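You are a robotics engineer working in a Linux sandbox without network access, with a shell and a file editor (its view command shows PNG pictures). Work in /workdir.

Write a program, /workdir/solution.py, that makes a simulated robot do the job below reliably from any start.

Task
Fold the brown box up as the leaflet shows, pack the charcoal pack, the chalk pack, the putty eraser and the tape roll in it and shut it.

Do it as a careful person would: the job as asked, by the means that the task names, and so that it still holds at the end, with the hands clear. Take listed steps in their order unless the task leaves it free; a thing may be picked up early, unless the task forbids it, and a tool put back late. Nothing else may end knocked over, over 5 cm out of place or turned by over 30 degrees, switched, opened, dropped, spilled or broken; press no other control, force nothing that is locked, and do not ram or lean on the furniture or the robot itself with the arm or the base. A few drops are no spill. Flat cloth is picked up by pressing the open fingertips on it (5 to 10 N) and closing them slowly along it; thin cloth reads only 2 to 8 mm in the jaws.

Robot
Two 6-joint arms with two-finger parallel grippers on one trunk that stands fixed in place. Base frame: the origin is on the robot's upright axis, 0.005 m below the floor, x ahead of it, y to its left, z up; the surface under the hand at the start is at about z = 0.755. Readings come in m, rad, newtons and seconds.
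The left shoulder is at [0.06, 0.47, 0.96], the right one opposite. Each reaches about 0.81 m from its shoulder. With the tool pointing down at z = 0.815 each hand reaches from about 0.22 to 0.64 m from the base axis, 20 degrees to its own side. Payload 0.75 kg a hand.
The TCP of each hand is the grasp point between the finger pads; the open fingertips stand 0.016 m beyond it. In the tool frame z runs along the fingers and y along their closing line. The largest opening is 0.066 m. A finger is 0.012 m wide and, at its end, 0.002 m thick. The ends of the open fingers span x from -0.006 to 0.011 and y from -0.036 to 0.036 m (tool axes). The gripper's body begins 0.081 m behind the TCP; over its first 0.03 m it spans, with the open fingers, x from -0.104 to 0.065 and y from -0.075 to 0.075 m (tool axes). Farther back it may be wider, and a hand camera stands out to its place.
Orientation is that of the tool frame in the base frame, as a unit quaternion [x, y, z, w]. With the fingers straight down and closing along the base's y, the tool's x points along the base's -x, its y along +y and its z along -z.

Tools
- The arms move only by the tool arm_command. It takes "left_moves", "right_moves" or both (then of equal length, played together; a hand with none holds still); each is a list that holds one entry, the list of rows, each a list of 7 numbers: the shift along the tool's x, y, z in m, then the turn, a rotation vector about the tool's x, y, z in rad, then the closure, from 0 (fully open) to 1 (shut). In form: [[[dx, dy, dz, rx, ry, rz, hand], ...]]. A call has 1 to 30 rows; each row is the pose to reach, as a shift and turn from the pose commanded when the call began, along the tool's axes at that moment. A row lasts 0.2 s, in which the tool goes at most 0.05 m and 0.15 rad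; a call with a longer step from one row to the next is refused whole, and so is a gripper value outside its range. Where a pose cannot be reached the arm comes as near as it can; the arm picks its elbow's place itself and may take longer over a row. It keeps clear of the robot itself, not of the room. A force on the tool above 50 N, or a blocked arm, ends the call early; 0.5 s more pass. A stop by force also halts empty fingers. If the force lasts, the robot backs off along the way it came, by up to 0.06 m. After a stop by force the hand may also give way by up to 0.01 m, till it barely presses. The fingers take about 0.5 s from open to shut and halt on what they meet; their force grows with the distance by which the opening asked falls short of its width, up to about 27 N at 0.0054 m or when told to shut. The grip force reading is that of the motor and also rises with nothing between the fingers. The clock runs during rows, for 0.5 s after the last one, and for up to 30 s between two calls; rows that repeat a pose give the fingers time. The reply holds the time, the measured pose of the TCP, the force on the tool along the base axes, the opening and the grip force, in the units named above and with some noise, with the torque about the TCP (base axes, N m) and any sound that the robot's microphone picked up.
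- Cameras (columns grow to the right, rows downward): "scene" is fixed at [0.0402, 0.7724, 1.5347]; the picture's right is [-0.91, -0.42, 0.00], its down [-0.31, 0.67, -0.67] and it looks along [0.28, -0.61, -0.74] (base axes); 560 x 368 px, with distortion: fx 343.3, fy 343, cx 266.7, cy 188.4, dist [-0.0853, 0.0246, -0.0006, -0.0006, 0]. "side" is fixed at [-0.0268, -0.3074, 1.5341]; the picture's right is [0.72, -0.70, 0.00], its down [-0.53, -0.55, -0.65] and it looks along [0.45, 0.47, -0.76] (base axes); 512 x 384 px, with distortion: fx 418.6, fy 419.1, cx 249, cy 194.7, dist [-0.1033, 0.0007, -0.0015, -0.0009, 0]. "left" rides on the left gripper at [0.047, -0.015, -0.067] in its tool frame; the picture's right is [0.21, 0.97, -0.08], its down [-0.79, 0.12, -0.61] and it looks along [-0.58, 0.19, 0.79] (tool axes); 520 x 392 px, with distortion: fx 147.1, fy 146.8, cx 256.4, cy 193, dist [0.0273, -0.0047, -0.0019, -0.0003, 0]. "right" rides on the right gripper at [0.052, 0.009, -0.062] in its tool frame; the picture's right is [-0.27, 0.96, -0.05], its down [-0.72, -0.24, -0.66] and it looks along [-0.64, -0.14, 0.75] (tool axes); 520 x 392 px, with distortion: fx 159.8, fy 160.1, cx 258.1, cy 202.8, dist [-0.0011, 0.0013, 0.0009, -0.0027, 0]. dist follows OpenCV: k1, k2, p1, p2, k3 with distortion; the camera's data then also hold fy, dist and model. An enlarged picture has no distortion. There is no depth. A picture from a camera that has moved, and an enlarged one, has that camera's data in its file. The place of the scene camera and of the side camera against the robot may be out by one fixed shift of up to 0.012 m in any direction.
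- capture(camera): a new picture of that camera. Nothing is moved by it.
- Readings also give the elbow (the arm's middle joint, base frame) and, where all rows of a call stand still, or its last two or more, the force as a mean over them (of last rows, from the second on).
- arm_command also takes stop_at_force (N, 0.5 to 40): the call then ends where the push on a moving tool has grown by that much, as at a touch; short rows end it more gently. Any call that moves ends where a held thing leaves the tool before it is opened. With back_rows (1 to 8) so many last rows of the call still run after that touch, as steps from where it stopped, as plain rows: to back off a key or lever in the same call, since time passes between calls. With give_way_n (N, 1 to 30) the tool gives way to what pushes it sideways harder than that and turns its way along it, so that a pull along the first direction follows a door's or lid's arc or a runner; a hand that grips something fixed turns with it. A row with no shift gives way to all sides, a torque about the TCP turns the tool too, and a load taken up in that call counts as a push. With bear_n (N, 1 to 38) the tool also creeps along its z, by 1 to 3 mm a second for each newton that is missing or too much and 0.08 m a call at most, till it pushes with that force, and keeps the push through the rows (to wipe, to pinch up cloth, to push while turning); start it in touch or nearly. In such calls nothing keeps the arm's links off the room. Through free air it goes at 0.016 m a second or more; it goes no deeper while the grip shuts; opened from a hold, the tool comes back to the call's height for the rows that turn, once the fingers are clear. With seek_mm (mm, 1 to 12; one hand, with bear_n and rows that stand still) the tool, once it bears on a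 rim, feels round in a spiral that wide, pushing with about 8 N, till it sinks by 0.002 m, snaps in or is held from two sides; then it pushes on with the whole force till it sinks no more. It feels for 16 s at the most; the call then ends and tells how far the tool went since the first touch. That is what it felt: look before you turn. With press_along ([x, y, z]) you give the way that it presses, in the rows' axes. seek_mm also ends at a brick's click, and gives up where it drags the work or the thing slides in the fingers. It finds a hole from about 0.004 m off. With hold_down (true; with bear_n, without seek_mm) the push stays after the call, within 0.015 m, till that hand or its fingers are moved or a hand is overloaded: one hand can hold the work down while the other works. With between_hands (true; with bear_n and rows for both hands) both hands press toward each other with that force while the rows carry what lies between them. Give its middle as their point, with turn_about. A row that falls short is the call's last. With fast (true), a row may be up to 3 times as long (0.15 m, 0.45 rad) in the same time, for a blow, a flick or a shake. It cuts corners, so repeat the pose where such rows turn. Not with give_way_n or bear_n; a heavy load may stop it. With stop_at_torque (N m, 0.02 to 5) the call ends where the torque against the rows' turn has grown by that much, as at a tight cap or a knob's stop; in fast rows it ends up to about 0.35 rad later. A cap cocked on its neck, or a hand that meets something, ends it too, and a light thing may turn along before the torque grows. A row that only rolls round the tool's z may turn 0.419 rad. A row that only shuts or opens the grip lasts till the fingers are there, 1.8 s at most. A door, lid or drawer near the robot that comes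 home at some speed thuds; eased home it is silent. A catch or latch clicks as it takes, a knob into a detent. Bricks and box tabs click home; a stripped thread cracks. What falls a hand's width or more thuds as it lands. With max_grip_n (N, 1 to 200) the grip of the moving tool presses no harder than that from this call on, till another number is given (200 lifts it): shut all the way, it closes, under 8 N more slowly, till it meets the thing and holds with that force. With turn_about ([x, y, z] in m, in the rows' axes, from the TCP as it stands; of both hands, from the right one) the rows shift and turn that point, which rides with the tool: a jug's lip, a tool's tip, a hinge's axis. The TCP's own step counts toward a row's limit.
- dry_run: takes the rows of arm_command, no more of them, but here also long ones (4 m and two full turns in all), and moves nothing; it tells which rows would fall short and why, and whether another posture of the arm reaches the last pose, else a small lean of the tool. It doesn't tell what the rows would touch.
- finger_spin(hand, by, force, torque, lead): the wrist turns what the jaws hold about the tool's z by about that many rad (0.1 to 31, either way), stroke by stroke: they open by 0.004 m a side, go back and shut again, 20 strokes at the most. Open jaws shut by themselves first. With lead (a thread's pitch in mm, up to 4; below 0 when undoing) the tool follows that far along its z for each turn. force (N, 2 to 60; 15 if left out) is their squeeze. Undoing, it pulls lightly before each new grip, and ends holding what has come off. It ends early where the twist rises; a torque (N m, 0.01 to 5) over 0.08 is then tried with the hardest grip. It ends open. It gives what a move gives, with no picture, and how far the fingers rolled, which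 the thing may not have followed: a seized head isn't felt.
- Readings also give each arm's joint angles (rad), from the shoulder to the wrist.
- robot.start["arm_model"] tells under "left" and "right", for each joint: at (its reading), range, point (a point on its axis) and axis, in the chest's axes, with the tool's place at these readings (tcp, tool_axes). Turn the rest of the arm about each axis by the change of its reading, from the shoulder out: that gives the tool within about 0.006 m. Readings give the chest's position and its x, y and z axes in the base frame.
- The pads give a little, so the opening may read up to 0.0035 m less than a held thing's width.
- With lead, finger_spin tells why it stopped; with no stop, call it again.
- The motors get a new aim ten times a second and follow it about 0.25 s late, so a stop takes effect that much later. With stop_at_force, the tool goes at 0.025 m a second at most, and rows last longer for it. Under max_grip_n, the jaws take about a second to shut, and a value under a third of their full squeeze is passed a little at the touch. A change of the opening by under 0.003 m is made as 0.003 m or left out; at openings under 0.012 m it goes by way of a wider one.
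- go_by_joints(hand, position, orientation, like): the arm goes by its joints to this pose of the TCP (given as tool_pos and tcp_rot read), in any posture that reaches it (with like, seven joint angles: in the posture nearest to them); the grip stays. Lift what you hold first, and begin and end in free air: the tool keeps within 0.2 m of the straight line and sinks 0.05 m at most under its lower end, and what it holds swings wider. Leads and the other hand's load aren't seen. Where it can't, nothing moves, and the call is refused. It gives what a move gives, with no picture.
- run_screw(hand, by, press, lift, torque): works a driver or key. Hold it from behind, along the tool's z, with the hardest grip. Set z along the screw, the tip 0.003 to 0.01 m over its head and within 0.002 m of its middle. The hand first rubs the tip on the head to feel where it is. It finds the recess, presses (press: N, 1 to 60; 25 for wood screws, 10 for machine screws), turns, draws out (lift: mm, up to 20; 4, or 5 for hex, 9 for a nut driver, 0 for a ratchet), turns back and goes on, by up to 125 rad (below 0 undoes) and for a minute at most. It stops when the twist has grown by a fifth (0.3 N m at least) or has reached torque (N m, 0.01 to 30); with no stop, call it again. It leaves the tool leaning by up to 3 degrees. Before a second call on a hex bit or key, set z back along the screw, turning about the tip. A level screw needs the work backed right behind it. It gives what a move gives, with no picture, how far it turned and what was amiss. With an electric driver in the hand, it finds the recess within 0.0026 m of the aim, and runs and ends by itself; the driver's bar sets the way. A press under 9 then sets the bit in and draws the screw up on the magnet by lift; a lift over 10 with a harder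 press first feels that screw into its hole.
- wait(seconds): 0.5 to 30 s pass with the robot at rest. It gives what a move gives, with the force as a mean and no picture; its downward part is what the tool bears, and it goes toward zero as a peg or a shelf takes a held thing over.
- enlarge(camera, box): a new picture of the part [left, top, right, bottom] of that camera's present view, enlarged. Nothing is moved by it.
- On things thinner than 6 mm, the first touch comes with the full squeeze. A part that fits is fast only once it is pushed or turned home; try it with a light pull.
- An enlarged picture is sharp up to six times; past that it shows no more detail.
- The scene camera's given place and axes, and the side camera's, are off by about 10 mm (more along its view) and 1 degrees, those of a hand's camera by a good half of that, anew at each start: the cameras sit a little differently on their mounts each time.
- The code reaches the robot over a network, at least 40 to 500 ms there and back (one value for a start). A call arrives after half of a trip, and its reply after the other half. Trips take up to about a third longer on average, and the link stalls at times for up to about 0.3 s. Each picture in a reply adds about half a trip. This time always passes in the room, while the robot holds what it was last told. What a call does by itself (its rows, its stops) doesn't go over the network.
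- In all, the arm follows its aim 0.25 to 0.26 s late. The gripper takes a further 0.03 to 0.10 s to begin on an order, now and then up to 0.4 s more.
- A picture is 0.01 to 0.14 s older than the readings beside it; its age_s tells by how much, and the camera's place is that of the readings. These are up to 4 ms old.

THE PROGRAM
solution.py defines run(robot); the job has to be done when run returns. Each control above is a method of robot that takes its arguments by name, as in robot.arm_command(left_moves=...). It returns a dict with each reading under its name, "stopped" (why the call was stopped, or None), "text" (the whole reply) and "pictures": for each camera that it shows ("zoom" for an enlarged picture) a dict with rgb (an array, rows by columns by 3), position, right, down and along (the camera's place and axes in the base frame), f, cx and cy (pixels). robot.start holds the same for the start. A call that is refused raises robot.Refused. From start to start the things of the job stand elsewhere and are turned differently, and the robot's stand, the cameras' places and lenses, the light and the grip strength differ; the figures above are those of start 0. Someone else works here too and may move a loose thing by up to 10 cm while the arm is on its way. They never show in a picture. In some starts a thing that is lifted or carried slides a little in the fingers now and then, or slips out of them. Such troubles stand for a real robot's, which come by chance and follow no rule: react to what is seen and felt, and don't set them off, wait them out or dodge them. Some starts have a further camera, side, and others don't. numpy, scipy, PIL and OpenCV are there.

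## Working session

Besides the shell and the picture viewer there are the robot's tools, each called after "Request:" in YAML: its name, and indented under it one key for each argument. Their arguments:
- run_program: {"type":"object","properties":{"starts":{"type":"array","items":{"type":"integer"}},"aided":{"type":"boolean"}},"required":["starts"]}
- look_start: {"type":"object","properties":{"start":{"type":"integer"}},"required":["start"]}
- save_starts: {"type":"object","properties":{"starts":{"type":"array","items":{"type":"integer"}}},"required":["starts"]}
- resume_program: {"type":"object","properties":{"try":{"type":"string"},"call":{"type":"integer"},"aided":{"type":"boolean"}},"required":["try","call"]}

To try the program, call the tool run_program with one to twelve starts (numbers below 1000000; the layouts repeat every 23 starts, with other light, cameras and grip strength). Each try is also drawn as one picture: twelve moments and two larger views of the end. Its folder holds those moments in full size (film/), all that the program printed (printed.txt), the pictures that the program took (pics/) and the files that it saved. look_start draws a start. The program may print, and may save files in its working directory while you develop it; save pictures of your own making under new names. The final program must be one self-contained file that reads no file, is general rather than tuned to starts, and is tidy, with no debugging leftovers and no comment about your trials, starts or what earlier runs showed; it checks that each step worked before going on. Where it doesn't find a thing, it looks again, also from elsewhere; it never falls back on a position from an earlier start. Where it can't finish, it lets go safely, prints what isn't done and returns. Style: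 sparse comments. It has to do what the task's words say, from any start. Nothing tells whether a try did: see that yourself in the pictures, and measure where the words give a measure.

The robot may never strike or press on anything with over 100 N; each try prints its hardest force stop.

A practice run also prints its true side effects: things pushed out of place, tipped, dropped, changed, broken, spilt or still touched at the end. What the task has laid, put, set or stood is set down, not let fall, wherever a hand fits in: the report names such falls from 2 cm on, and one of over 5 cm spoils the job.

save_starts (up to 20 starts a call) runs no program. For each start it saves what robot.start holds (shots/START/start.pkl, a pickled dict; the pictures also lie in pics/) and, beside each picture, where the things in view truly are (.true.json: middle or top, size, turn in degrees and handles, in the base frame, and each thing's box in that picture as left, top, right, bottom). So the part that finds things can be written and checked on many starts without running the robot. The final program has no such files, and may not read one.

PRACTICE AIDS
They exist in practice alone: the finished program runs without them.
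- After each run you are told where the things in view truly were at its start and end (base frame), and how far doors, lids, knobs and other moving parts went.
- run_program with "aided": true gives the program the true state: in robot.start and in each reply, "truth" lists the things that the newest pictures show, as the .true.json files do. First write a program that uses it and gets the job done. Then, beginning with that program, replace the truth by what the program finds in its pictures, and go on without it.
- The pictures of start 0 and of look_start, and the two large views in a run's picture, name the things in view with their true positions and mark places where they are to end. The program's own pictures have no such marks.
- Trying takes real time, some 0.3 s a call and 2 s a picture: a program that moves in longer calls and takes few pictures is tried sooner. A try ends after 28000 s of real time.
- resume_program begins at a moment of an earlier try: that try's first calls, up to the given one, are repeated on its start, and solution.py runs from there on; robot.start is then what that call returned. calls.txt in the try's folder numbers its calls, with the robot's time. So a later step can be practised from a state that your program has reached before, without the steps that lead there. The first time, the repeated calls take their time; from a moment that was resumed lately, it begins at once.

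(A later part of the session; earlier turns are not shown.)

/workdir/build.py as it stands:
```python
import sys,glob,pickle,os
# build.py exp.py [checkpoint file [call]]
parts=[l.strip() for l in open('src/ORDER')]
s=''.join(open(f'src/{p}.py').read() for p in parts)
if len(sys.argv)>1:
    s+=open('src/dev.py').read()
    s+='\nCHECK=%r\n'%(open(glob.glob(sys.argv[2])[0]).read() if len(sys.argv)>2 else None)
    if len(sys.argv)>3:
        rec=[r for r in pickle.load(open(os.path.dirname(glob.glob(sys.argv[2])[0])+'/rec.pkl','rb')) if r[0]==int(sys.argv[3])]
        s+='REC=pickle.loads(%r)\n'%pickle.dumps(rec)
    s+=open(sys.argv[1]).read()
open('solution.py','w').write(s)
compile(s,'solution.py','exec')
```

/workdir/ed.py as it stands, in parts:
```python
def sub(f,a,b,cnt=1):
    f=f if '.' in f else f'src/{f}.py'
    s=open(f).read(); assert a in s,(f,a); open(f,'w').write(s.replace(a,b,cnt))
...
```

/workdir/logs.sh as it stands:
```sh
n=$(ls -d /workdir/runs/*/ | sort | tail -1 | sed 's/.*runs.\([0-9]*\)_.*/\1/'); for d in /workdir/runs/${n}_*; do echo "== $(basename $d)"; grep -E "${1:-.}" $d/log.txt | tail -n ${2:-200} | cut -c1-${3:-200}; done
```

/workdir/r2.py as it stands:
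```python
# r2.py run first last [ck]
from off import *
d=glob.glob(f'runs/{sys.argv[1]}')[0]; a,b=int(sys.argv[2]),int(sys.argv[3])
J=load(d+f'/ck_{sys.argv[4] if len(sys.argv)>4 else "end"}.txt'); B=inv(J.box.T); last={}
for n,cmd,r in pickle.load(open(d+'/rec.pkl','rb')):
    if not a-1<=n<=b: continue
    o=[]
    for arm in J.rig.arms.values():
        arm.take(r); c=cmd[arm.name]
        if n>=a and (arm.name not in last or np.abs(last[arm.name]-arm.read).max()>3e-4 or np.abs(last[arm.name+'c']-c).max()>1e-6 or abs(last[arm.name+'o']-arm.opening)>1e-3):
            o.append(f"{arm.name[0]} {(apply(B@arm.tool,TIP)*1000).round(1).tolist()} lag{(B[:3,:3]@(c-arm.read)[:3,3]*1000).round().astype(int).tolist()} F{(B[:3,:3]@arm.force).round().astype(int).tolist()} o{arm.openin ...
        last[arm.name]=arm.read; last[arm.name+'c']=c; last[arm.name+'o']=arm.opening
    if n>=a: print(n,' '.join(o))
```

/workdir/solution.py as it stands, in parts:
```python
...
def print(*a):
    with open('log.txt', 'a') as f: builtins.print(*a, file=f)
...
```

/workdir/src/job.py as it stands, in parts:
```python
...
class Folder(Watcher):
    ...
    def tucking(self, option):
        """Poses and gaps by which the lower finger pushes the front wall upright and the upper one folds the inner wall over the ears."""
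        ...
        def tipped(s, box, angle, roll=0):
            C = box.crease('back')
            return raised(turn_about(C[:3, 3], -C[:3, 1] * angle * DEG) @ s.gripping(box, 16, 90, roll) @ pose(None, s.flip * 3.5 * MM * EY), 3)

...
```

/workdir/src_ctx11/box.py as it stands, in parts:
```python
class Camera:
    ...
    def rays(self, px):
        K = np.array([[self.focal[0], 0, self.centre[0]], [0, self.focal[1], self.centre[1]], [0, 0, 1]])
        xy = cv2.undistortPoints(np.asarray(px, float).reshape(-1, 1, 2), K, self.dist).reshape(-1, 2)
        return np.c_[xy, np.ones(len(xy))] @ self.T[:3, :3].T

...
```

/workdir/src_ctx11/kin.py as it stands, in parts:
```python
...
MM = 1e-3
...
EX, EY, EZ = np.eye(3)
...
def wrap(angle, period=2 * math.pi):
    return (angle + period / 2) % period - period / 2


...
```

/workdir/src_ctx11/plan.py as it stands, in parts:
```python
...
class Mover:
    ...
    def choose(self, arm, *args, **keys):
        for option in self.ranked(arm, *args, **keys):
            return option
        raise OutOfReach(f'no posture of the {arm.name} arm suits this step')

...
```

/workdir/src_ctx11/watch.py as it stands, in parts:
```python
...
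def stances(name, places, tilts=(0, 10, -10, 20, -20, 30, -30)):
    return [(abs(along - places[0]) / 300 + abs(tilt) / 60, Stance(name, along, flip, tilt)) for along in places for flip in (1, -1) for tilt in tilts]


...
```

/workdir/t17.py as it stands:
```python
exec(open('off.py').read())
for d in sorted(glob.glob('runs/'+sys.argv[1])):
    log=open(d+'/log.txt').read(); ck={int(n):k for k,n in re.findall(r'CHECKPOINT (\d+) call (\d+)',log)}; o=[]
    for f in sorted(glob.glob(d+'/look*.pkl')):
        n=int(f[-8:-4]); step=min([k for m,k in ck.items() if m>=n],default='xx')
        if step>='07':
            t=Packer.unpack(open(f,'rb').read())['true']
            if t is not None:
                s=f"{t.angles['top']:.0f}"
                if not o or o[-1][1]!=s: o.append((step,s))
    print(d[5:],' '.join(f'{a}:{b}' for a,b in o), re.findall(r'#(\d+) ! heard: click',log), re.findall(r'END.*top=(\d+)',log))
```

Request:
run_program:
  starts: [47,48,49,50,51,52]
  aided: true

```text
start 47: the program ran to its end; ended at 2137 s after 912 calls; force stops 0; side effects: none; picture: runs/084_start47/film.png
truly, at the start (base frame, m): brown box middle [0.39, 0.204, 0.743], turned -23.0 degrees; charcoal pack middle [0.594, -0.037, 0.758], turned -93.0 degrees; brown box inside top [0.391, 0.206, 0.745], turned -23.0 degrees; chalk pack middle [0.522, -0.057, 0.758], turned -110.0 degrees; putty eraser middle [0.447, -0.047, 0.759], turned 168.0 degrees; tape roll middle [0.366, -0.045, 0.759], turned 157.0 degrees; brown box back wall middle [0.437, 0.314, 0.743], turned to -0.0 degrees (shut 90.0, open 0.0); brown box right back ear middle [0.542, 0.269, 0.743], turned to 0.0 degrees (shut 90.0, open 0.0); brown box left back ear middle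 [0.332, 0.358, 0.743], turned to 0.0 degrees (shut 90.0, open 0.0); brown box lid middle [0.482, 0.419, 0.743], turned to 0.0 degrees (shut 90.0, open 0.0); brown box right side middle [0.495, 0.16, 0.743], turned to 0.0 degrees (shut 90.0, open 0.0); brown box left side middle [0.285, 0.249, 0.743], turned to 0.0 degrees (shut 90.0, open 0.0); brown box right lid wing middle [0.579, 0.381, 0.743], turned to 0.0 degrees (shut 90.0, open 0.0); brown box left lid wing middle [0.387, 0.463, 0.743], turned to 0.0 degrees (shut 90.0, open 0.0); brown box inner wall middle [0.323, 0.047, 0.743], turned to 0.0 degrees (shut 90.0, open 0.0); brown box wall top middle [0.333, 0.071, 0.743], turned to 0.0 degrees (shut 90.0, open 0.0)
truly, at the end (base frame, m): brown box middle [0.404, 0.117, 0.743], turned 10.0 degrees; charcoal pack middle [0.457, 0.108, 0.753], turned -80.0 degrees; brown box inside top [0.404, 0.119, 0.745], turned 10.0 degrees; chalk pack middle [0.358, 0.081, 0.753], turned -80.0 degrees; tape roll middle [0.387, 0.168, 0.754], turned 51.0 degrees; brown box left back ear middle [0.323, 0.198, 0.766], turned to 89.4 degrees (shut 90.0, open 0.0); brown box back wall middle [0.387, 0.213, 0.766], turned to 87.3 degrees (shut 90.0, open 0.0); brown box lid middle [0.403, 0.124, 0.786], turned to 93.9 degrees (shut 90.0, open 0.0); brown box left lid wing middle [0.32, 0.107, 0.769], turned to 95.7 degrees (shut 90.0, open 0.0); brown box left side middle [0.314, 0.101, 0.766], turned to 89.8 degrees (shut 90.0, open 0.0); brown box right back ear middle [0.453, 0.221, 0.766], turned to 89.4 degrees (shut 90.0, open 0.0); red drape middle [0.463, -0.298, 0.76], its own corners [[0.43, -0.287, 0.742], [0.393, -0.362, 0.759], [0.545, -0.347, 0.742], [0.474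, -0.208, 0.742]], 28% lying open; brown box right lid wing middle [0.487, 0.136, 0.769], turned to 97.5 degrees (shut 90.0, open 0.0); brown box right side middle [0.495, 0.133, 0.766], turned to 89.8 degrees (shut 90.0, open 0.0)
truly, parts that move: brown box back wall turns from 90 (shut) to 0 (open) degrees: -0 at the start, -2.2 to 90.5 on the way, 87.3 at the end; brown box right back ear turns from 90 (shut) to 0 (open) degrees: 0 at the start, -4.9 to 144.2 on the way, 89.4 at the end; brown box left back ear turns from 90 (shut) to 0 (open) degrees: 0 at the start, -4.5 to 145.3 on the way, 89.4 at the end; brown box lid turns from 90 (shut) to 0 (open) degrees: 0 at the start, -2.7 to 93.9 on the way, 93.9 at the end; brown box right side turns from 90 (shut) to 0 (open) degrees: 0 at the start, 0 to 137.8 on the way, 89.8 at the end; brown box left side turns from 90 (shut) to 0 (open) degrees: 0 at the start, -0.8 to 137.5 on the way, 89.8 at the end; brown box right lid wing turns from 90 (shut) to 0 (open) degrees: 0 at the start, 0 to 164.6 on the way, 97.5 at the end; brown box left lid wing turns from 90 (shut) to 0 (open) degrees: 0 at the start, 0 to 161 on the way, 95.7 at the end

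start 48: the program ran to its end; ended at 1793 s after 731 calls; force stops 0; side effects: none; picture: runs/084_start48/film.png
truly, at the start (base frame, m): brown box middle [0.425, 0.055, 0.745], turned -12.0 degrees; charcoal pack middle [0.48, -0.273, 0.76], turned 85.0 degrees; brown box inside top [0.426, 0.057, 0.746], turned -12.0 degrees; chalk pack middle [0.393, -0.244, 0.76], turned -92.0 degrees; putty eraser middle [0.332, -0.24, 0.759], turned -142.0 degrees; tape roll middle [0.276, -0.197, 0.76], turned 174.0 degrees; narrow green board middle [0.378, -0.236, 0.747], turned -105.0 degrees; brown box left side middle [0.314, 0.078, 0.745], turned to 0.0 degrees (shut 90.0, open 0.0); brown box left front ear middle [0.289, -0.041, 0.745], turned to -0.0 degrees (shut 90.0, open 0.0); brown box front wall middle [0.401, -0.062, 0.745], turned to -0.0 degrees (shut 90.0, open 0.0); red drape middle [0.322, -0.421, 0.762], its own corners [[0.293, -0.4, 0.744], [0.235, -0.459, 0.76], [0.382, -0.494, 0.744], [0.361, -0.338, 0.744]], 28% lying open; brown box wall top middle [0.396, -0.087, 0.745], turned to 0.0 degrees (shut 90.0, open 0.0); brown box inner wall middle [0.391, -0.112, 0.745], turned to 0.0 degrees (shut 90.0, open 0.0); brown box left back ear middle [0.338, 0.195, 0.745], turned to 0.0 degrees (shut 90.0, open 0.0); brown box back wall middle [0.45, 0.172, 0.745], turned to -0.0 degrees (shut 90.0, open 0.0); brown box right front ear middle [0.512, -0.087, 0.745], turned to -0.0 degrees (shut 90.0, open 0.0)
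truly, at the end (base frame, m): brown box middle [0.39, 0.009, 0.745], turned 1.0 degrees; charcoal pack middle [0.433, -0.001, 0.755], turned 76.0 degrees; brown box inside top [0.39, 0.011, 0.746], turned 1.0 degrees; chalk pack middle [0.36, 0.019, 0.755], turned 166.0 degrees; putty eraser middle [0.39, 0.072, 0.754], turned -13.0 degrees; tape roll middle [0.352, -0.04, 0.755], turned -49.0 degrees; red drape middle [0.322, -0.421, 0.762], its own corners [[0.293, -0.4, 0.744], [0.235, -0.459, 0.76], [0.382, -0.494, 0.744], [0.361, -0.338, 0.744]], 28% lying open; narrow green board middle [0.378, -0.236, 0.747], turned -105.0 degrees; brown box left back ear middle [0.322, 0.101, 0.767], turned to 89.4 degrees (shut 90.0, open 0.0); brown box wall top middle [0.392, -0.084, 0.79], turned to 92.5 degrees (shut 90.0, open 0.0); brown box left front ear middle [0.329, -0.085, 0.767], turned to 89.6 degrees (shut 90.0, open 0.0); brown box back wall middle [0.388, 0.107, 0.767], turned to 87.4 degrees (shut 90.0, open 0.0); brown box front wall middle [0.393, -0.087, 0.767], turned to 89.4 degrees (shut 90.0, open 0.0); brown box inner wall middle [0.392, -0.08, 0.767], turned to 86.6 degrees (shut 90.0, open 0.0); brown box lid flap middle [0.392, -0.076, 0.765], turned to 84.9 degrees (shut 90.0, open 0.0); brown box right back ear middle [0.454, 0.104, 0.767], turned to 89.4 degrees (shut 90.0, open 0.0)
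truly, parts that move: brown box left side turns from 90 (shut) to 0 (open) degrees: 0 at the start, 0 to 137 on the way, 89.9 at the end; brown box left front ear turns from 90 (shut) to 0 (open) degrees: -0 at the start, -3.6 to 145.9 on the way, 89.6 at the end; brown box front wall turns from 90 (shut) to 0 (open) degrees: -0 at the start, -2.3 to 90.7 on the way, 89.4 at the end; brown box wall top turns from 90 (shut) to 0 (open) degrees: 0 at the start, 0 to 95 on the way, 92.5 at the end; brown box inner wall turns from 90 (shut) to 0 (open) degrees: 0 at the start, 0 to 127.6 on the way, 86.6 at the end; brown box left back ear turns from 90 (shut) to 0 (open) degrees: 0 at the start, -3.7 to 144.4 on the way, 89.4 at the end; brown box back wall turns from 90 (shut) to 0 (open) degrees: -0 at the start, -1.8 to 90.5 on the way, 87.4 at the end; brown box right front ear turns from 90 (shut) to 0 (open) degrees: -0 at the start, -4.5 to 145.8 on the way, 89.6 at the end

start 49: the program ran to its end; ended at 2099 s after 804 calls; force stops 0; side effects: none; picture: runs/084_start49/film.png
truly, at the start (base frame, m): brown box middle [0.51, 0.186, 0.755], turned -5.0 degrees; charcoal pack middle [0.556, -0.102, 0.769], turned -97.0 degrees; brown box inside top [0.511, 0.188, 0.756], turned -5.0 degrees; chalk pack middle [0.482, -0.124, 0.77], turned -99.0 degrees; putty eraser middle [0.417, -0.101, 0.769], turned -161.0 degrees; tape roll middle [0.329, -0.13, 0.77], turned 32.0 degrees; brown box left front ear middle [0.386, 0.075, 0.755], turned to -0.0 degrees (shut 90.0, open 0.0); narrow green board middle [0.458, -0.114, 0.757], turned -83.0 degrees; brown box left side middle [0.397, 0.196, 0.755], turned to 0.0 degrees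 (shut 90.0, open 0.0); brown box wall top middle [0.497, 0.041, 0.755], turned to -0.0 degrees (shut 90.0, open 0.0); brown box front wall middle [0.499, 0.067, 0.755], turned to -0.0 degrees (shut 90.0, open 0.0); brown box inner wall middle [0.495, 0.016, 0.755], turned to 0.0 degrees (shut 90.0, open 0.0); red drape middle [0.437, -0.331, 0.772], its own corners [[0.405, -0.315, 0.754], [0.358, -0.382, 0.77], [0.509, -0.391, 0.754], [0.461, -0.243, 0.754]], 29% lying open; brown box left back ear middle [0.408, 0.314, 0.755], turned to 0.0 degrees (shut 90.0, open 0.0)
truly, at the end (base frame, m): brown box middle [0.39, 0.063, 0.755], turned 6.0 degrees; charcoal pack middle [0.37, 0.104, 0.765], turned -143.0 degrees; brown box inside top [0.39, 0.065, 0.756], turned 6.0 degrees; chalk pack middle [0.365, 0.02, 0.765], turned -175.0 degrees; putty eraser middle [0.442, 0.024, 0.765], turned -84.0 degrees; tape roll middle [0.438, 0.082, 0.765], turned -22.0 degrees; brown box left back ear middle [0.314, 0.148, 0.777], turned to 89.4 degrees (shut 90.0, open 0.0); red drape middle [0.437, -0.331, 0.772], its own corners [[0.405, -0.315, 0.754], [0.358, -0.382, 0.77], [0.509, -0.391, 0.754], [0.461, -0.243, 0.754]], 29% lying open; brown box back wall middle [0.379, 0.16, 0.777], turned to 87.4 degrees (shut 90.0, open 0.0); brown box right back ear middle [0.445, 0.163, 0.777], turned to 89.4 degrees (shut 90.0, open 0.0); brown box lid middle [0.389, 0.07, 0.796], turned to 94.7 degrees (shut 90.0, open 0.0); brown box left lid wing middle [0.305, 0.058, 0.779], turned to 96.4 degrees (shut 90.0, open 0.0); brown box left side middle [0.299, 0.053, 0.777], turned to 89.6 degrees (shut 90.0, open 0.0); brown box left front ear middle [0.338, -0.037, 0.777], turned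 to 89.6 degrees (shut 90.0, open 0.0); brown box wall top middle [0.4, -0.03, 0.8], turned to 92.1 degrees (shut 90.0, open 0.0); narrow green board middle [0.458, -0.114, 0.757], turned -83.0 degrees
truly, parts that move: brown box left front ear turns from 90 (shut) to 0 (open) degrees: -0 at the start, -4.1 to 145.8 on the way, 89.6 at the end; brown box left side turns from 90 (shut) to 0 (open) degrees: 0 at the start, 0 to 137.3 on the way, 89.6 at the end; brown box wall top turns from 90 (shut) to 0 (open) degrees: -0 at the start, -0.3 to 94 on the way, 92.1 at the end; brown box front wall turns from 90 (shut) to 0 (open) degrees: -0 at the start, -2.2 to 90.7 on the way, 89.4 at the end; brown box inner wall turns from 90 (shut) to 0 (open) degrees: 0 at the start, 0 to 134.1 on the way, 87 at the end; brown box left back ear turns from 90 (shut) to 0 (open) degrees: 0 at the start, -4.3 to 143.8 on the way, 89.4 at the end; brown box back wall turns from 90 (shut) to 0 (open) degrees: -0 at the start, -3.4 to 90.5 on the way, 87.4 at the end; brown box left lid wing turns from 90 (shut) to 0 (open) degrees: 0 at the start, 0 to 162.8 on the way, 96.4 at the end

start 50: the program ran to its end; ended at 1872 s after 815 calls; force stops 0; side effects: none; picture: runs/084_start50/film.png
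truly, at the start (base frame, m): brown box middle [0.434, 0.131, 0.757], turned -9.0 degrees; charcoal pack middle [0.55, -0.155, 0.773], turned -117.0 degrees; brown box inside top [0.434, 0.133, 0.758], turned -9.0 degrees; chalk pack middle [0.491, -0.142, 0.773], turned 78.0 degrees; putty eraser middle [0.386, -0.139, 0.772], turned -176.0 degrees; tape roll middle [0.318, -0.17, 0.773], turned -174.0 degrees; brown box left front ear middle [0.303, 0.028, 0.757], turned to -0.0 degrees (shut 90.0, open 0.0); narrow green board middle [0.435, -0.157, 0.759], turned -91.0 degrees; brown box left side middle [0.321, 0.148, 0.757], turned to 0.0 degrees (shut 90.0, open 0.0); brown box front wall middle [0.416, 0.013, 0.757], turned to -0.0 degrees (shut 90.0, open 0.0); brown box wall top middle [0.412, -0.012, 0.757], turned to -0.0 degrees (shut 90.0, open 0.0); brown box inner wall middle [0.408, -0.037, 0.757], turned to 0.0 degrees (shut 90.0, open 0.0); red drape middle [0.413, -0.403, 0.774], its own corners [[0.381, -0.388, 0.756], [0.335, -0.456, 0.773], [0.487, -0.462, 0.756], [0.436, -0.315, 0.756]], 28% lying open; brown box left back ear middle [0.339, 0.266, 0.757], turned to 0.0 degrees (shut 90.0, open 0.0); brown box right front ear middle [0.529, -0.006, 0.757], turned to -0.0 degrees (shut 90.0, open 0.0); brown box back wall middle [0.452, 0.249, 0.757], turned to -0.0 degrees (shut 90.0, open 0.0)
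truly, at the end (base frame, m): brown box middle [0.394, 0.024, 0.757], turned 2.0 degrees; charcoal pack middle [0.353, 0.04, 0.768], turned -102.0 degrees; brown box inside top [0.394, 0.026, 0.758], turned 2.0 degrees; chalk pack middle [0.397, -0.001, 0.768], turned 76.0 degrees; putty eraser middle [0.448, -0.02, 0.767], turned -104.0 degrees; tape roll middle [0.43, 0.073, 0.768], turned -35.0 degrees; red drape middle [0.413, -0.403, 0.774], its own corners [[0.381, -0.388, 0.756], [0.335, -0.456, 0.773], [0.487, -0.462, 0.756], [0.436, -0.315, 0.756]], 28% lying open; brown box left back ear middle [0.325, 0.116, 0.78], turned to 89.4 degrees (shut 90.0, open 0.0); brown box back wall middle [0.391, 0.122, 0.78], turned to 87.4 degrees (shut 90.0, open 0.0); brown box wall top middle [0.397, -0.069, 0.802], turned to 92.2 degrees (shut 90.0, open 0.0); brown box left front ear middle [0.334, -0.071, 0.78], turned to 89.6 degrees (shut 90.0, open 0.0); narrow green board middle [0.435, -0.157, 0.759], turned -91.0 degrees; brown box front wall middle [0.397, -0.072, 0.78], turned to 89.4 degrees (shut 90.0, open 0.0); brown box inner wall middle [0.397, -0.065, 0.78], turned to 86.9 degrees (shut 90.0, open 0.0); brown box right back ear middle [0.458, 0.12, 0.78], turned to 89.4 degrees (shut 90.0, open 0.0); brown box lid flap middle [0.397, -0.061, 0.777], turned to 84.9 degrees (shut 90.0, open 0.0)
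truly, parts that move: brown box left front ear turns from 90 (shut) to 0 (open) degrees: -0 at the start, -2.3 to 144.3 on the way, 89.6 at the end; brown box left side turns from 90 (shut) to 0 (open) degrees: 0 at the start, 0 to 136.1 on the way, 89.5 at the end; brown box front wall turns from 90 (shut) to 0 (open) degrees: -0 at the start, -1.7 to 90.7 on the way, 89.4 at the end; brown box wall top turns from 90 (shut) to 0 (open) degrees: -0 at the start, -0.1 to 94.1 on the way, 92.2 at the end; brown box inner wall turns from 90 (shut) to 0 (open) degrees: 0 at the start, 0 to 125.7 on the way, 86.9 at the end; brown box left back ear turns from 90 (shut) to 0 (open) degrees: 0 at the start, -2.4 to 145.5 on the way, 89.4 at the end; brown box right front ear turns from 90 (shut) to 0 (open) degrees: -0 at the start, -3.4 to 147 on the way, 89.6 at the end; brown box back wall turns from 90 (shut) to 0 (open) degrees: -0 at the start, -2.7 to 90.5 on the way, 87.4 at the end

start 51: the program ran to its end; ended at 1819 s after 784 calls; force stops 0; side effects: none; picture: runs/084_start51/film.png
truly, at the start (base frame, m): brown box middle [0.502, 0.254, 0.755], turned 35.0 degrees; charcoal pack middle [0.599, -0.048, 0.771], turned 79.0 degrees; brown box inside top [0.501, 0.255, 0.756], turned 35.0 degrees; chalk pack middle [0.53, -0.05, 0.77], turned 90.0 degrees; putty eraser middle [0.454, -0.052, 0.77], turned -117.0 degrees; tape roll middle [0.346, -0.064, 0.771], turned 122.0 degrees; narrow green board middle [0.479, -0.069, 0.757], turned -80.0 degrees; brown box left side middle [0.408, 0.188, 0.755], turned to 0.0 degrees (shut 90.0, open 0.0); brown box left back ear middle [0.34, 0.285, 0.755], turned to 0.0 degrees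 (shut 90.0, open 0.0); red drape middle [0.508, -0.287, 0.772], its own corners [[0.474, -0.277, 0.754], [0.439, -0.352, 0.77], [0.59, -0.333, 0.754], [0.517, -0.196, 0.754]], 28% lying open; brown box back wall middle [0.433, 0.351, 0.755], turned to -0.0 degrees (shut 90.0, open 0.0); brown box left front ear middle [0.479, 0.089, 0.755], turned to -0.0 degrees (shut 90.0, open 0.0); brown box left lid wing middle [0.28, 0.386, 0.755], turned to 0.0 degrees (shut 90.0, open 0.0); brown box front wall middle [0.571, 0.157, 0.755], turned to -0.0 degrees (shut 90.0, open 0.0); brown box lid middle [0.367, 0.444, 0.755], turned to 0.0 degrees (shut 90.0, open 0.0); brown box wall top middle [0.586, 0.136, 0.755], turned to 0.0 degrees (shut 90.0, open 0.0)
truly, at the end (base frame, m): brown box middle [0.408, 0.102, 0.755], turned 5.0 degrees; charcoal pack middle [0.452, 0.101, 0.765], turned 79.0 degrees; brown box inside top [0.408, 0.104, 0.756], turned 5.0 degrees; chalk pack middle [0.405, 0.135, 0.765], turned 80.0 degrees; putty eraser middle [0.351, 0.153, 0.764], turned 80.0 degrees; tape roll middle [0.372, 0.056, 0.766], turned 79.0 degrees; brown box left back ear middle [0.334, 0.19, 0.777], turned to 89.4 degrees (shut 90.0, open 0.0); brown box back wall middle [0.4, 0.2, 0.777], turned to 87.4 degrees (shut 90.0, open 0.0); brown box left lid wing middle [0.322, 0.1, 0.779], turned to 95.9 degrees (shut 90.0, open 0.0); brown box left side middle [0.316, 0.095, 0.777], turned to 89.6 degrees (shut 90.0, open 0.0); brown box lid middle [0.407, 0.109, 0.796], turned to 94.7 degrees (shut 90.0, open 0.0); brown box right back ear middle [0.466, 0.201, 0.777], turned to 89.4 degrees (shut 90.0, open 0.0); red drape middle [0.508, -0.287, 0.772], its own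 corners [[0.474, -0.277, 0.754], [0.439, -0.352, 0.77], [0.59, -0.333, 0.754], [0.517, -0.196, 0.754]], 28% lying open; brown box right lid wing middle [0.492, 0.114, 0.779], turned to 97.4 degrees (shut 90.0, open 0.0); brown box right side middle [0.499, 0.11, 0.777], turned to 89.6 degrees (shut 90.0, open 0.0); brown box wall top middle [0.415, 0.009, 0.8], turned to 92.5 degrees (shut 90.0, open 0.0)
truly, parts that move: brown box left side turns from 90 (shut) to 0 (open) degrees: 0 at the start, 0 to 136 on the way, 89.6 at the end; brown box left back ear turns from 90 (shut) to 0 (open) degrees: 0 at the start, -2.3 to 144.5 on the way, 89.4 at the end; brown box back wall turns from 90 (shut) to 0 (open) degrees: -0 at the start, -2.1 to 90.5 on the way, 87.4 at the end; brown box left front ear turns from 90 (shut) to 0 (open) degrees: -0 at the start, -2.2 to 146.6 on the way, 89.6 at the end; brown box left lid wing turns from 90 (shut) to 0 (open) degrees: 0 at the start, 0 to 161.1 on the way, 95.9 at the end; brown box front wall turns from 90 (shut) to 0 (open) degrees: -0 at the start, -3 to 90.7 on the way, 89.4 at the end; brown box lid turns from 90 (shut) to 0 (open) degrees: 0 at the start, -3.4 to 94.7 on the way, 94.7 at the end; brown box wall top turns from 90 (shut) to 0 (open) degrees: 0 at the start, -0.1 to 94 on the way, 92.5 at the end

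start 52: the program ran to its end; ended at 1906 s after 850 calls; force stops 0; side effects: none; picture: runs/084_start52/film.png
truly, at the start (base frame, m): brown box middle [0.417, 0.099, 0.752], turned 24.0 degrees; charcoal pack middle [0.599, -0.155, 0.767], turned 78.0 degrees; brown box inside top [0.416, 0.101, 0.754], turned 24.0 degrees; chalk pack middle [0.49, -0.16, 0.768], turned 119.0 degrees; putty eraser middle [0.409, -0.18, 0.768], turned 42.0 degrees; tape roll middle [0.334, -0.19, 0.768], turned -109.0 degrees; narrow green board middle [0.463, -0.177, 0.755], turned -84.0 degrees; red drape middle [0.467, -0.406, 0.77], its own corners [[0.433, -0.393, 0.752], [0.391, -0.465, 0.768], [0.548, -0.463, 0.752], [0.483, -0.316, 0.752]], 29% lying open; brown box left side middle [0.313, 0.053, 0.752], turned to 0.0 degrees (shut 90.0, open 0.0); brown box left front ear middle [0.363, -0.058, 0.752], turned to -0.0 degrees (shut 90.0, open 0.0); brown box left back ear middle [0.265, 0.161, 0.752], turned to 0.0 degrees (shut 90.0, open 0.0); brown box inner wall middle [0.487, -0.056, 0.752], turned to 0.0 degrees (shut 90.0, open 0.0); brown box wall top middle [0.476, -0.033, 0.752], turned to 0.0 degrees (shut 90.0, open 0.0); brown box back wall middle [0.368, 0.208, 0.752], turned to -0.0 degrees (shut 90.0, open 0.0); brown box front wall middle [0.466, -0.009, 0.752], turned to -0.0 degrees (shut 90.0, open 0.0); brown box left lid wing middle [0.225, 0.272, 0.752], turned to 0.0 degrees (shut 90.0, open 0.0)
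truly, at the end (base frame, m): brown box middle [0.396, 0.006, 0.752], turned 0.0 degrees; charcoal pack middle [0.443, 0.035, 0.763], turned 95.0 degrees; brown box inside top [0.396, 0.008, 0.754], turned 0.0 degrees; chalk pack middle [0.365, 0.057, 0.763], turned -180.0 degrees; putty eraser middle [0.405, -0.042, 0.763], turned 151.0 degrees; tape roll middle [0.346, -0.012, 0.763], turned -98.0 degrees; brown box left back ear middle [0.33, 0.099, 0.775], turned to 89.4 degrees (shut 90.0, open 0.0); brown box wall top middle [0.397, -0.087, 0.797], turned to 92.4 degrees (shut 90.0, open 0.0); brown box left front ear middle [0.333, -0.088, 0.775], turned to 89.6 degrees (shut 90.0, open 0.0); red drape middle [0.467, -0.406, 0.77], its own corners [[0.433, -0.393, 0.752], [0.391, -0.465, 0.768], [0.548, -0.463, 0.752], [0.483, -0.316, 0.752]], 29% lying open; brown box back wall middle [0.396, 0.104, 0.775], turned to 87.4 degrees (shut 90.0, open 0.0); brown box front wall middle [0.397, -0.091, 0.775], turned to 89.4 degrees (shut 90.0, open 0.0); brown box inner wall middle [0.397, -0.084, 0.775], turned to 86.7 degrees (shut 90.0, open 0.0); narrow green board middle [0.463, -0.177, 0.755], turned -84.0 degrees; brown box lid flap middle [0.397, -0.079, 0.773], turned to 84.9 degrees (shut 90.0, open 0.0); brown box right back ear middle [0.462, 0.1, 0.775], turned to 89.4 degrees (shut 90.0, open 0.0)
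truly, parts that move: brown box left side turns from 90 (shut) to 0 (open) degrees: 0 at the start, 0 to 136.7 on the way, 89.6 at the end; brown box left front ear turns from 90 (shut) to 0 (open) degrees: -0 at the start, -3.2 to 145.2 on the way, 89.6 at the end; brown box left back ear turns from 90 (shut) to 0 (open) degrees: 0 at the start, -3.4 to 145.5 on the way, 89.4 at the end; brown box inner wall turns from 90 (shut) to 0 (open) degrees: 0 at the start, 0 to 136.3 on the way, 86.7 at the end; brown box wall top turns from 90 (shut) to 0 (open) degrees: 0 at the start, 0 to 95.1 on the way, 92.4 at the end; brown box back wall turns from 90 (shut) to 0 (open) degrees: -0 at the start, -1.9 to 90.5 on the way, 87.4 at the end; brown box front wall turns from 90 (shut) to 0 (open) degrees: -0 at the start, -1.7 to 90.9 on the way, 89.4 at the end; brown box left lid wing turns from 90 (shut) to 0 (open) degrees: 0 at the start, -0.2 to 161.4 on the way, 96.1 at the end
```

```bash
cd /workdir; ./logs.sh 'TROUBLE|END|force on' 6 170; python3 t17.py '084*'
```

```text
== 084_start47
#392 TROUBLE 7 the tabs of the front wall did not click @ lock_front:1650
#428 TROUBLE 7 the inner wall does not go down @ lock_front:1646 double_front:1634 pinch_front:1602
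#END lid=94 top=95 w-=96 s-=90 flap=86 inner=84 front=89 fe-=90 w+=98 fe+=90 s+=90 back=87 be-=89 be+=89
== 084_start48
#END lid=95 top=92 w-=97 s-=90 flap=85 inner=87 front=89 fe-=90 w+=98 back=87 s+=90 fe+=90 be-=89 be+=89
== 084_start49
#END lid=95 top=92 w-=96 s-=90 flap=85 inner=87 front=89 fe-=90 w+=97 fe+=90 s+=90 back=87 be-=89 be+=89
== 084_start50
#END lid=95 top=92 w-=96 s-=90 inner=87 flap=85 fe-=90 front=89 be-=89 w+=96 s+=90 back=87 fe+=90 be+=89
== 084_start51
#END lid=95 top=92 w-=96 s-=90 flap=85 inner=87 front=89 fe-=90 w+=97 back=87 s+=90 fe+=90 be-=89 be+=89
== 084_start52
#END lid=95 top=92 w-=96 s-=90 flap=85 inner=87 front=89 fe-=90 w+=97 back=87 s+=90 be-=89 be+=89
084_start47 07:64 07:61 07:92 08:93 12:95 ['477'] ['95']
084_start48 07:94 10:92 12:93 16:92 ['347'] ['92']
084_start49 07:84 10:80 12:92 ['400'] ['92']
084_start50 07:93 10:89 12:93 15:92 ['389'] ['92']
084_start51 07:91 10:87 12:93 21:92 ['395'] ['92']
084_start52 07:94 10:90 12:92 ['412'] ['92']
```

```bash
cd /workdir && cp -r src src_ctx12; grep THINGS runs/084_start47/log.txt | tail -1 | cut -c1-200; sed -n '/CHECKPOINT 05/,/CHECKPOINT 07/p' runs/084_start47/log.txt | cut -c1-150; python3 r2.py 084_start47 366 390 06 | cut -c1-150
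```

```text
#839 THINGS char [455,102] d2 z1 -0° | chal [354,81] d1 z1 1° | putt [408,76] d2 z-0 -0° | tape [387,168] d1 z0 0°
CHECKPOINT 05 call 324
#339 LOOK [404,228] 1 d[0,1] a0.81 front=48(+2) top=64(-50) inner=2(+54)
CHECKPOINT 06 call 339
#392 TROUBLE 7 the tabs of the front wall did not click @ lock_front:1650
#403 LOOK [409,224] 2 d[1,1] a0.87 front=50(-4) top=64(+6) inner=26(-3)
  #420 ! stopped in row 7 (left hand): the held thing left the tool; the commanded pose is now the measured one
#428 TROUBLE 7 the inner wall does not go down @ lock_front:1646 double_front:1634 pinch_front:1602
#444 LOOK [410,226] 1 d[1,1] a0.83 front=53(-3) top=61(+9) inner=51(-10)
  #477 ! heard: click, click
#494 LOOK [411,226] 2 d[0,1] a0.86 front=89(+0) top=92(-7) inner=87(+8)
CHECKPOINT 07 call 494
366 l [78.4,-99.1,43.3] lag[-1,10,-18] F[9,-11,22] o21.1 g10 r [-71.8,-130.1,75.4] lag[4,4,29] F[8,15,-11] o47.2 g0
367 l [79.5,-98.1,43.2] lag[1,2,-3] F[10,-10,16] o19.9 g12 r [-72.0,-130.4,75.3] lag[4,4,29] F[8,15,-10] o47.2 g0
368 l [79.5,-97.8,42.9] lag[0,2,-3] F[11,-9,16] o19.1 g18
369 l [80.3,-99.3,43.0] lag[0,3,-3] F[12,-10,12] o14.8 g33
370 l [80.4,-99.4,43.0] lag[-2,5,-10] F[3,-2,16] o14.8 g10
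371 r [-69.4,-78.5,90.8] lag[3,5,11] F[-10,-14,7] o0.0 g3
372 r [-69.2,-78.3,64.5] lag[3,5,11] F[-10,-15,8] o0.0 g3
373 r [-70.2,-75.9,64.4] lag[1,5,10] F[-9,-17,7] o0.0 g3
374 r [-69.8,-76.6,68.1] lag[4,5,33] F[7,16,-10] o0.0 g3
375 r [-71.9,-80.0,60.5] lag[2,3,6] F[1,5,4] o0.0 g3
376 r [-71.4,-79.2,58.2] lag[4,6,11] F[-8,-14,8] o0.0 g3
377 l [80.8,-98.3,42.8] lag[-3,4,-10] F[2,-1,17] o14.8 g9 r [-71.6,-77.6,47.2] lag[-8,1,-11] F[-7,-16,18] o0.0 g4
378 l [80.8,-98.5,43.0] lag[-3,4,-10] F[0,1,15] o14.0 g10 r [-71.4,-77.3,46.7] lag[-15,-8,-35] F[3,0,18] o0.0 g2
379 l [80.8,-98.7,43.1] lag[-3,4,-10] F[1,0,16] o12.5 g9 r [-71.4,-76.6,46.0] lag[-20,-14,-53] F[9,9,23] o0.0 g2
380 l [80.8,-98.8,43.1] lag[-3,4,-10] F[7,-5,15] o12.1 g9 r [-71.1,-76.4,45.7] lag[-26,-20,-71] F[7,-1,35] o0.0 g2
381 l [80.8,-98.8,43.1] lag[-3,4,-10] F[7,-4,16] o11.7 g8 r [-71.1,-76.2,45.7] lag[-28,-22,-77] F[14,7,35] o0.0 g3
382 r [-71.0,-76.1,45.5] lag[-30,-25,-83] F[10,1,37] o0.0 g3
383 r [-70.6,-75.9,45.5] lag[-33,-27,-89] F[15,9,38] o0.0 g3
384 r [-70.6,-76.2,45.4] lag[-35,-29,-94] F[11,6,41] o0.0 g3
385 l [80.8,-98.8,43.0] lag[-3,4,-10] F[7,-6,15] o11.3 g9 r [-70.5,-75.9,45.3] lag[-37,-32,-100] F[11,2,46] o0.0 g2
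387 l [79.4,-97.5,38.3] lag[5,-2,10] F[-13,8,2] o24.2 g0 r [-71.0,-75.5,45.4] lag[-36,-32,-100] F[13,8,45] o0.0 g3
388 l [79.4,-98.0,38.6] lag[5,-2,10] F[-5,4,3] o24.2 g0 r [-66.8,-80.4,48.5] lag[3,3,10] F[-10,-14,7] o0.0 g3
389 r [-69.8,-76.8,102.9] lag[4,3,32] F[11,16,-11] o0.0 g3
390 r [-150.0,-529.0,349.3] lag[-2,-3,6] F[9,10,6] o65.9 g0
```

```bash
cd /workdir && python3 build.py && python3 - <<'E'
import ast,re,collections
s=open('solution.py').read(); t=ast.parse(s)
words=collections.Counter(re.findall(r'\w+',s))
names=set()
for n in ast.walk(t):
    if isinstance(n,(ast.FunctionDef,ast.ClassDef)): names.add(n.name)
    if isinstance(n,ast.Name) and isinstance(n.ctx,ast.Store): names.add(n.id)
    if isinstance(n,ast.Attribute) and isinstance(n.ctx,ast.Store): names.add(n.attr)
    if isinstance(n,ast.alias): names.add(n.asname or n.name)
print('once:',[n for n in names if words[n]<2])
for f in ast.walk(t):
    if isinstance(f,ast.FunctionDef):
        loads={n.id for n in ast.walk(f) if isinstance(n,ast.Name) and isinstance(n.ctx,ast.Load)}
        un=[n.id for n in ast.walk(f) if isinstance(n,ast.Name) and isinstance(n.ctx,ast.Store) and n.id not in loads and n.id!='_']+[a.arg for a in f.args.args if a.arg not in loads and a.arg!='self']
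        if un: print(f.name,un)
print('long',sum(len(l)>150 for l in s.split('\n')),max(map(len,s.split('\n'))))
E
grep -n '#' solution.py | cut -c1-170; grep -nE 'print|open\(|truth' solution.py | cut -c1-140; sed -n 1,22p solution.py
```

```text
once: ['rays', 'wrap', 'run']
long 9 173
812:# Usual size in mm, and the margins by which a log colour suits the thing.
822:    """Up to 1 where the view shows the thing's colour at the points, print included, down to -1 where not, 0 where hidden."""
2103:        print(f'Not done: {task} and the steps after it ({trouble}).')
import math
import re
from collections import namedtuple
from contextlib import suppress
from functools import partial
from itertools import islice, product

import cv2
import numpy as np
from scipy import ndimage
from scipy.spatial.transform import Rotation

MM = 1e-3
DEG = math.pi / 180
EX, EY, EZ = np.eye(3)


def unit(v):
    return np.asarray(v, float) / np.linalg.norm(v)


def rot(vector):
```

```bash
cd /workdir && grep -n -A4 -E 'def (rays|wrap)' src/*.py; grep -n 'rays(' *.py src/*.py | grep -v solution | cut -c1-80 | head -5; awk 'length>150 {print FILENAME":"FNR": "$0}' src/{kin,box,arm,see,things,plan,watch,job,pack,shut,main}.py
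```

```text
src/box.py:33:    def rays(self, px):
src/box.py-34-        K = np.array([[self.focal[0], 0, self.centre[0]], [0, self.focal[1], self.centre[1]], [0, 0, 1]])
src/box.py-35-        xy = cv2.undistortPoints(np.asarray(px, float).reshape(-1, 1, 2), K, self.dist).reshape(-1, 2)
src/box.py-36-        return np.c_[xy, np.ones(len(xy))] @ self.T[:3, :3].T
src/box.py-37-
--
src/kin.py:51:def wrap(angle, period=2 * math.pi):
src/kin.py-52-    return (angle + period / 2) % period - period / 2
src/kin.py-53-
src/kin.py-54-
src/kin.py-55-def blend(A, B, s):
a5.py:7:    o=apply(inv(T),c.T[:3,3]);d=c.rays(pts)@T[:3,:3]
top.py:8:    P=np.stack(np.broadcast_arrays(xs[:,None],ys[None],z),-1); px=c.pro
src/box.py:33:    def rays(self, px):
src/box.py:69:                 ('wing', 'lid', (87.5, 230), -s * EY, [(87.5, 147.5), (96.5, 150), (105.5, 157.5), (114.5, 170), (123.5, 187.5), (123.5, 303), (87.5, 317)])):
src/arm.py:150:             moves[arm.name + '_moves'] = [[[*D[:3, 3].tolist(), *rotvec(D[:3, :3]).tolist(), float(np.clip(1 - gap / FULL_GAP, 0, 1))] for D, gap in steps]]
src/watch.py:27:     return [(abs(along - places[0]) / 300 + abs(tilt) / 60, Stance(name, along, flip, tilt)) for along in places for flip in (1, -1) for tilt in tilts]
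src/watch.py:107:                               (self.right, ((-40, -140, -100, 45), (-90, -110, -170, 35), (0, -290, -60, 20), (40, -290, -150, 25), (-60, -290, 150, 10)))):
src/job.py:334:         pinch, tuck = self.choose_both(arm, pinches, lambda o: self.pinching(o)[0], options, lambda o: self.tucking(o)[0], box=self.curled((90, 57, 123)))
src/job.py:369:                    for there in [Box(self.station((LID_STATION[0], y)), here.angles)] for cost, s in stances('front', [0], (0, 10, -10)) for most in (88, 78, 68)]
src/job.py:370:         s, there, most = self.choose(arm, options, lambda o: [raised(tipped(o[0], here, 0), 60)] + [tipped(o[0], o[1], a, 6) for a in np.linspace(0, o[2], 5)],
src/pack.py:26:     for turn, (skew, shift), pitch, roll in product(range(0, 360, 30 if thing.round else 90), variants, range(-56, 57, 8), (0, 7, -7, 14, -14, 20, -20)):
src/shut.py:40:         grip = self.choose(right, [(cost - roll / 12, (s, roll)) for cost, s in stances('front', (0, -20), (0, 10, -10)) for roll in range(-20, -61, -5)], catching, 35 * MM)
```

```bash
cd /workdir && cat > /tmp/e.py <<'E'
from ed import *
sub('box','''    def rays(self, px):
        K = np.array([[self.focal[0], 0, self.centre[0]], [0, self.focal[1], self.centre[1]], [0, 0, 1]])
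        xy = cv2.undistortPoints(np.asarray(px, float).reshape(-1, 1, 2), K, self.dist).reshape(-1, 2)
        return np.c_[xy, np.ones(len(xy))] @ self.T[:3, :3].T

''','')
sub('kin','''def wrap(angle, period=2 * math.pi):
    return (angle + period / 2) % period - period / 2


''','')
open('src/dev.py','a').write('def wrap(angle, period=2 * math.pi):\n    return (angle + period / 2) % period - period / 2\n')
sub('box',"-s * EY, [(87.5, 147.5)","-s * EY,\n                 [(87.5, 147.5)")
sub('arm',"0, 1))] for D, gap in steps]]","0, 1))]\n                                           for D, gap in steps]]")
sub('watch',"tilt)) for along in places","tilt))\n            for along in places")
sub('watch',"(0, -290, -60, 20), (40","(0, -290, -60, 20),\n                                            (40")
sub('job',"self.tucking(o)[0], box=","self.tucking(o)[0],\n                                       box=")
sub('job',"here.angles)] for cost, s in","here.angles)]\n                   for cost, s in")
sub('job',"""60)] + [tipped(o[0], o[1], a, 6) for a in np.linspace(0, o[2], 5)],
                                     20 * MM""","""60)]
                                     + [tipped(o[0], o[1], a, 6) for a in np.linspace(0, o[2], 5)], 20 * MM""")
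sub('pack',"""    for turn, (skew, shift), pitch, roll in product(range(0, 360, 30 if thing.round else 90), variants,""","""    turns = range(0, 360, 30 if thing.round else 90)
    for turn, (skew, shift), pitch, roll in product(turns, variants,""")
sub('shut',"""        grip = self.choose(right, [(cost - roll / 12, (s, roll)) for cost, s in stances('front', (0, -20), (0, 10, -10)) for roll in range(-20, -61, -5)], catching, 35 * MM)""",
"""        grips = [(cost - roll / 12, (s, roll)) for cost, s in stances('front', (0, -20), (0, 10, -10)) for roll in range(-20, -61, -5)]
        grip = self.choose(right, grips, catching, 35 * MM)""".replace('grips','options'))
E
PYTHONPATH=. python3 /tmp/e.py; sed -i '1i """Folds a flat mailer box up, packs the four drawing things in it and shuts it."""' src/kin.py; python3 build.py; grep -n -B3 -A3 'def project' src/box.py | tail -4; awk 'NR>28 && NR<38' src/box.py | cut -c1-80
```

```text
16:    def project(self, points):
17-        d = (np.asarray(points, float) - self.T[:3, 3]) @ self.T[:3, :3]
18-        depth = np.maximum(d[..., 2], 1e-4)
19-        x, y = d[..., 0] / depth, d[..., 1] / depth
        px = self.project(points)
        normal = units(self.project(points + 1e-4 * along) - px)[:, ::-1] * [1, 
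        return px, normal * np.sign(np.sum(normal * (self.project(points + 1e-4 

    def inside(self, px, border=2):
        h, w = self.rgb.shape[:2]
        return (px[..., 0] > border) & (px[..., 1] > border) & (px[..., 0] < w -
```

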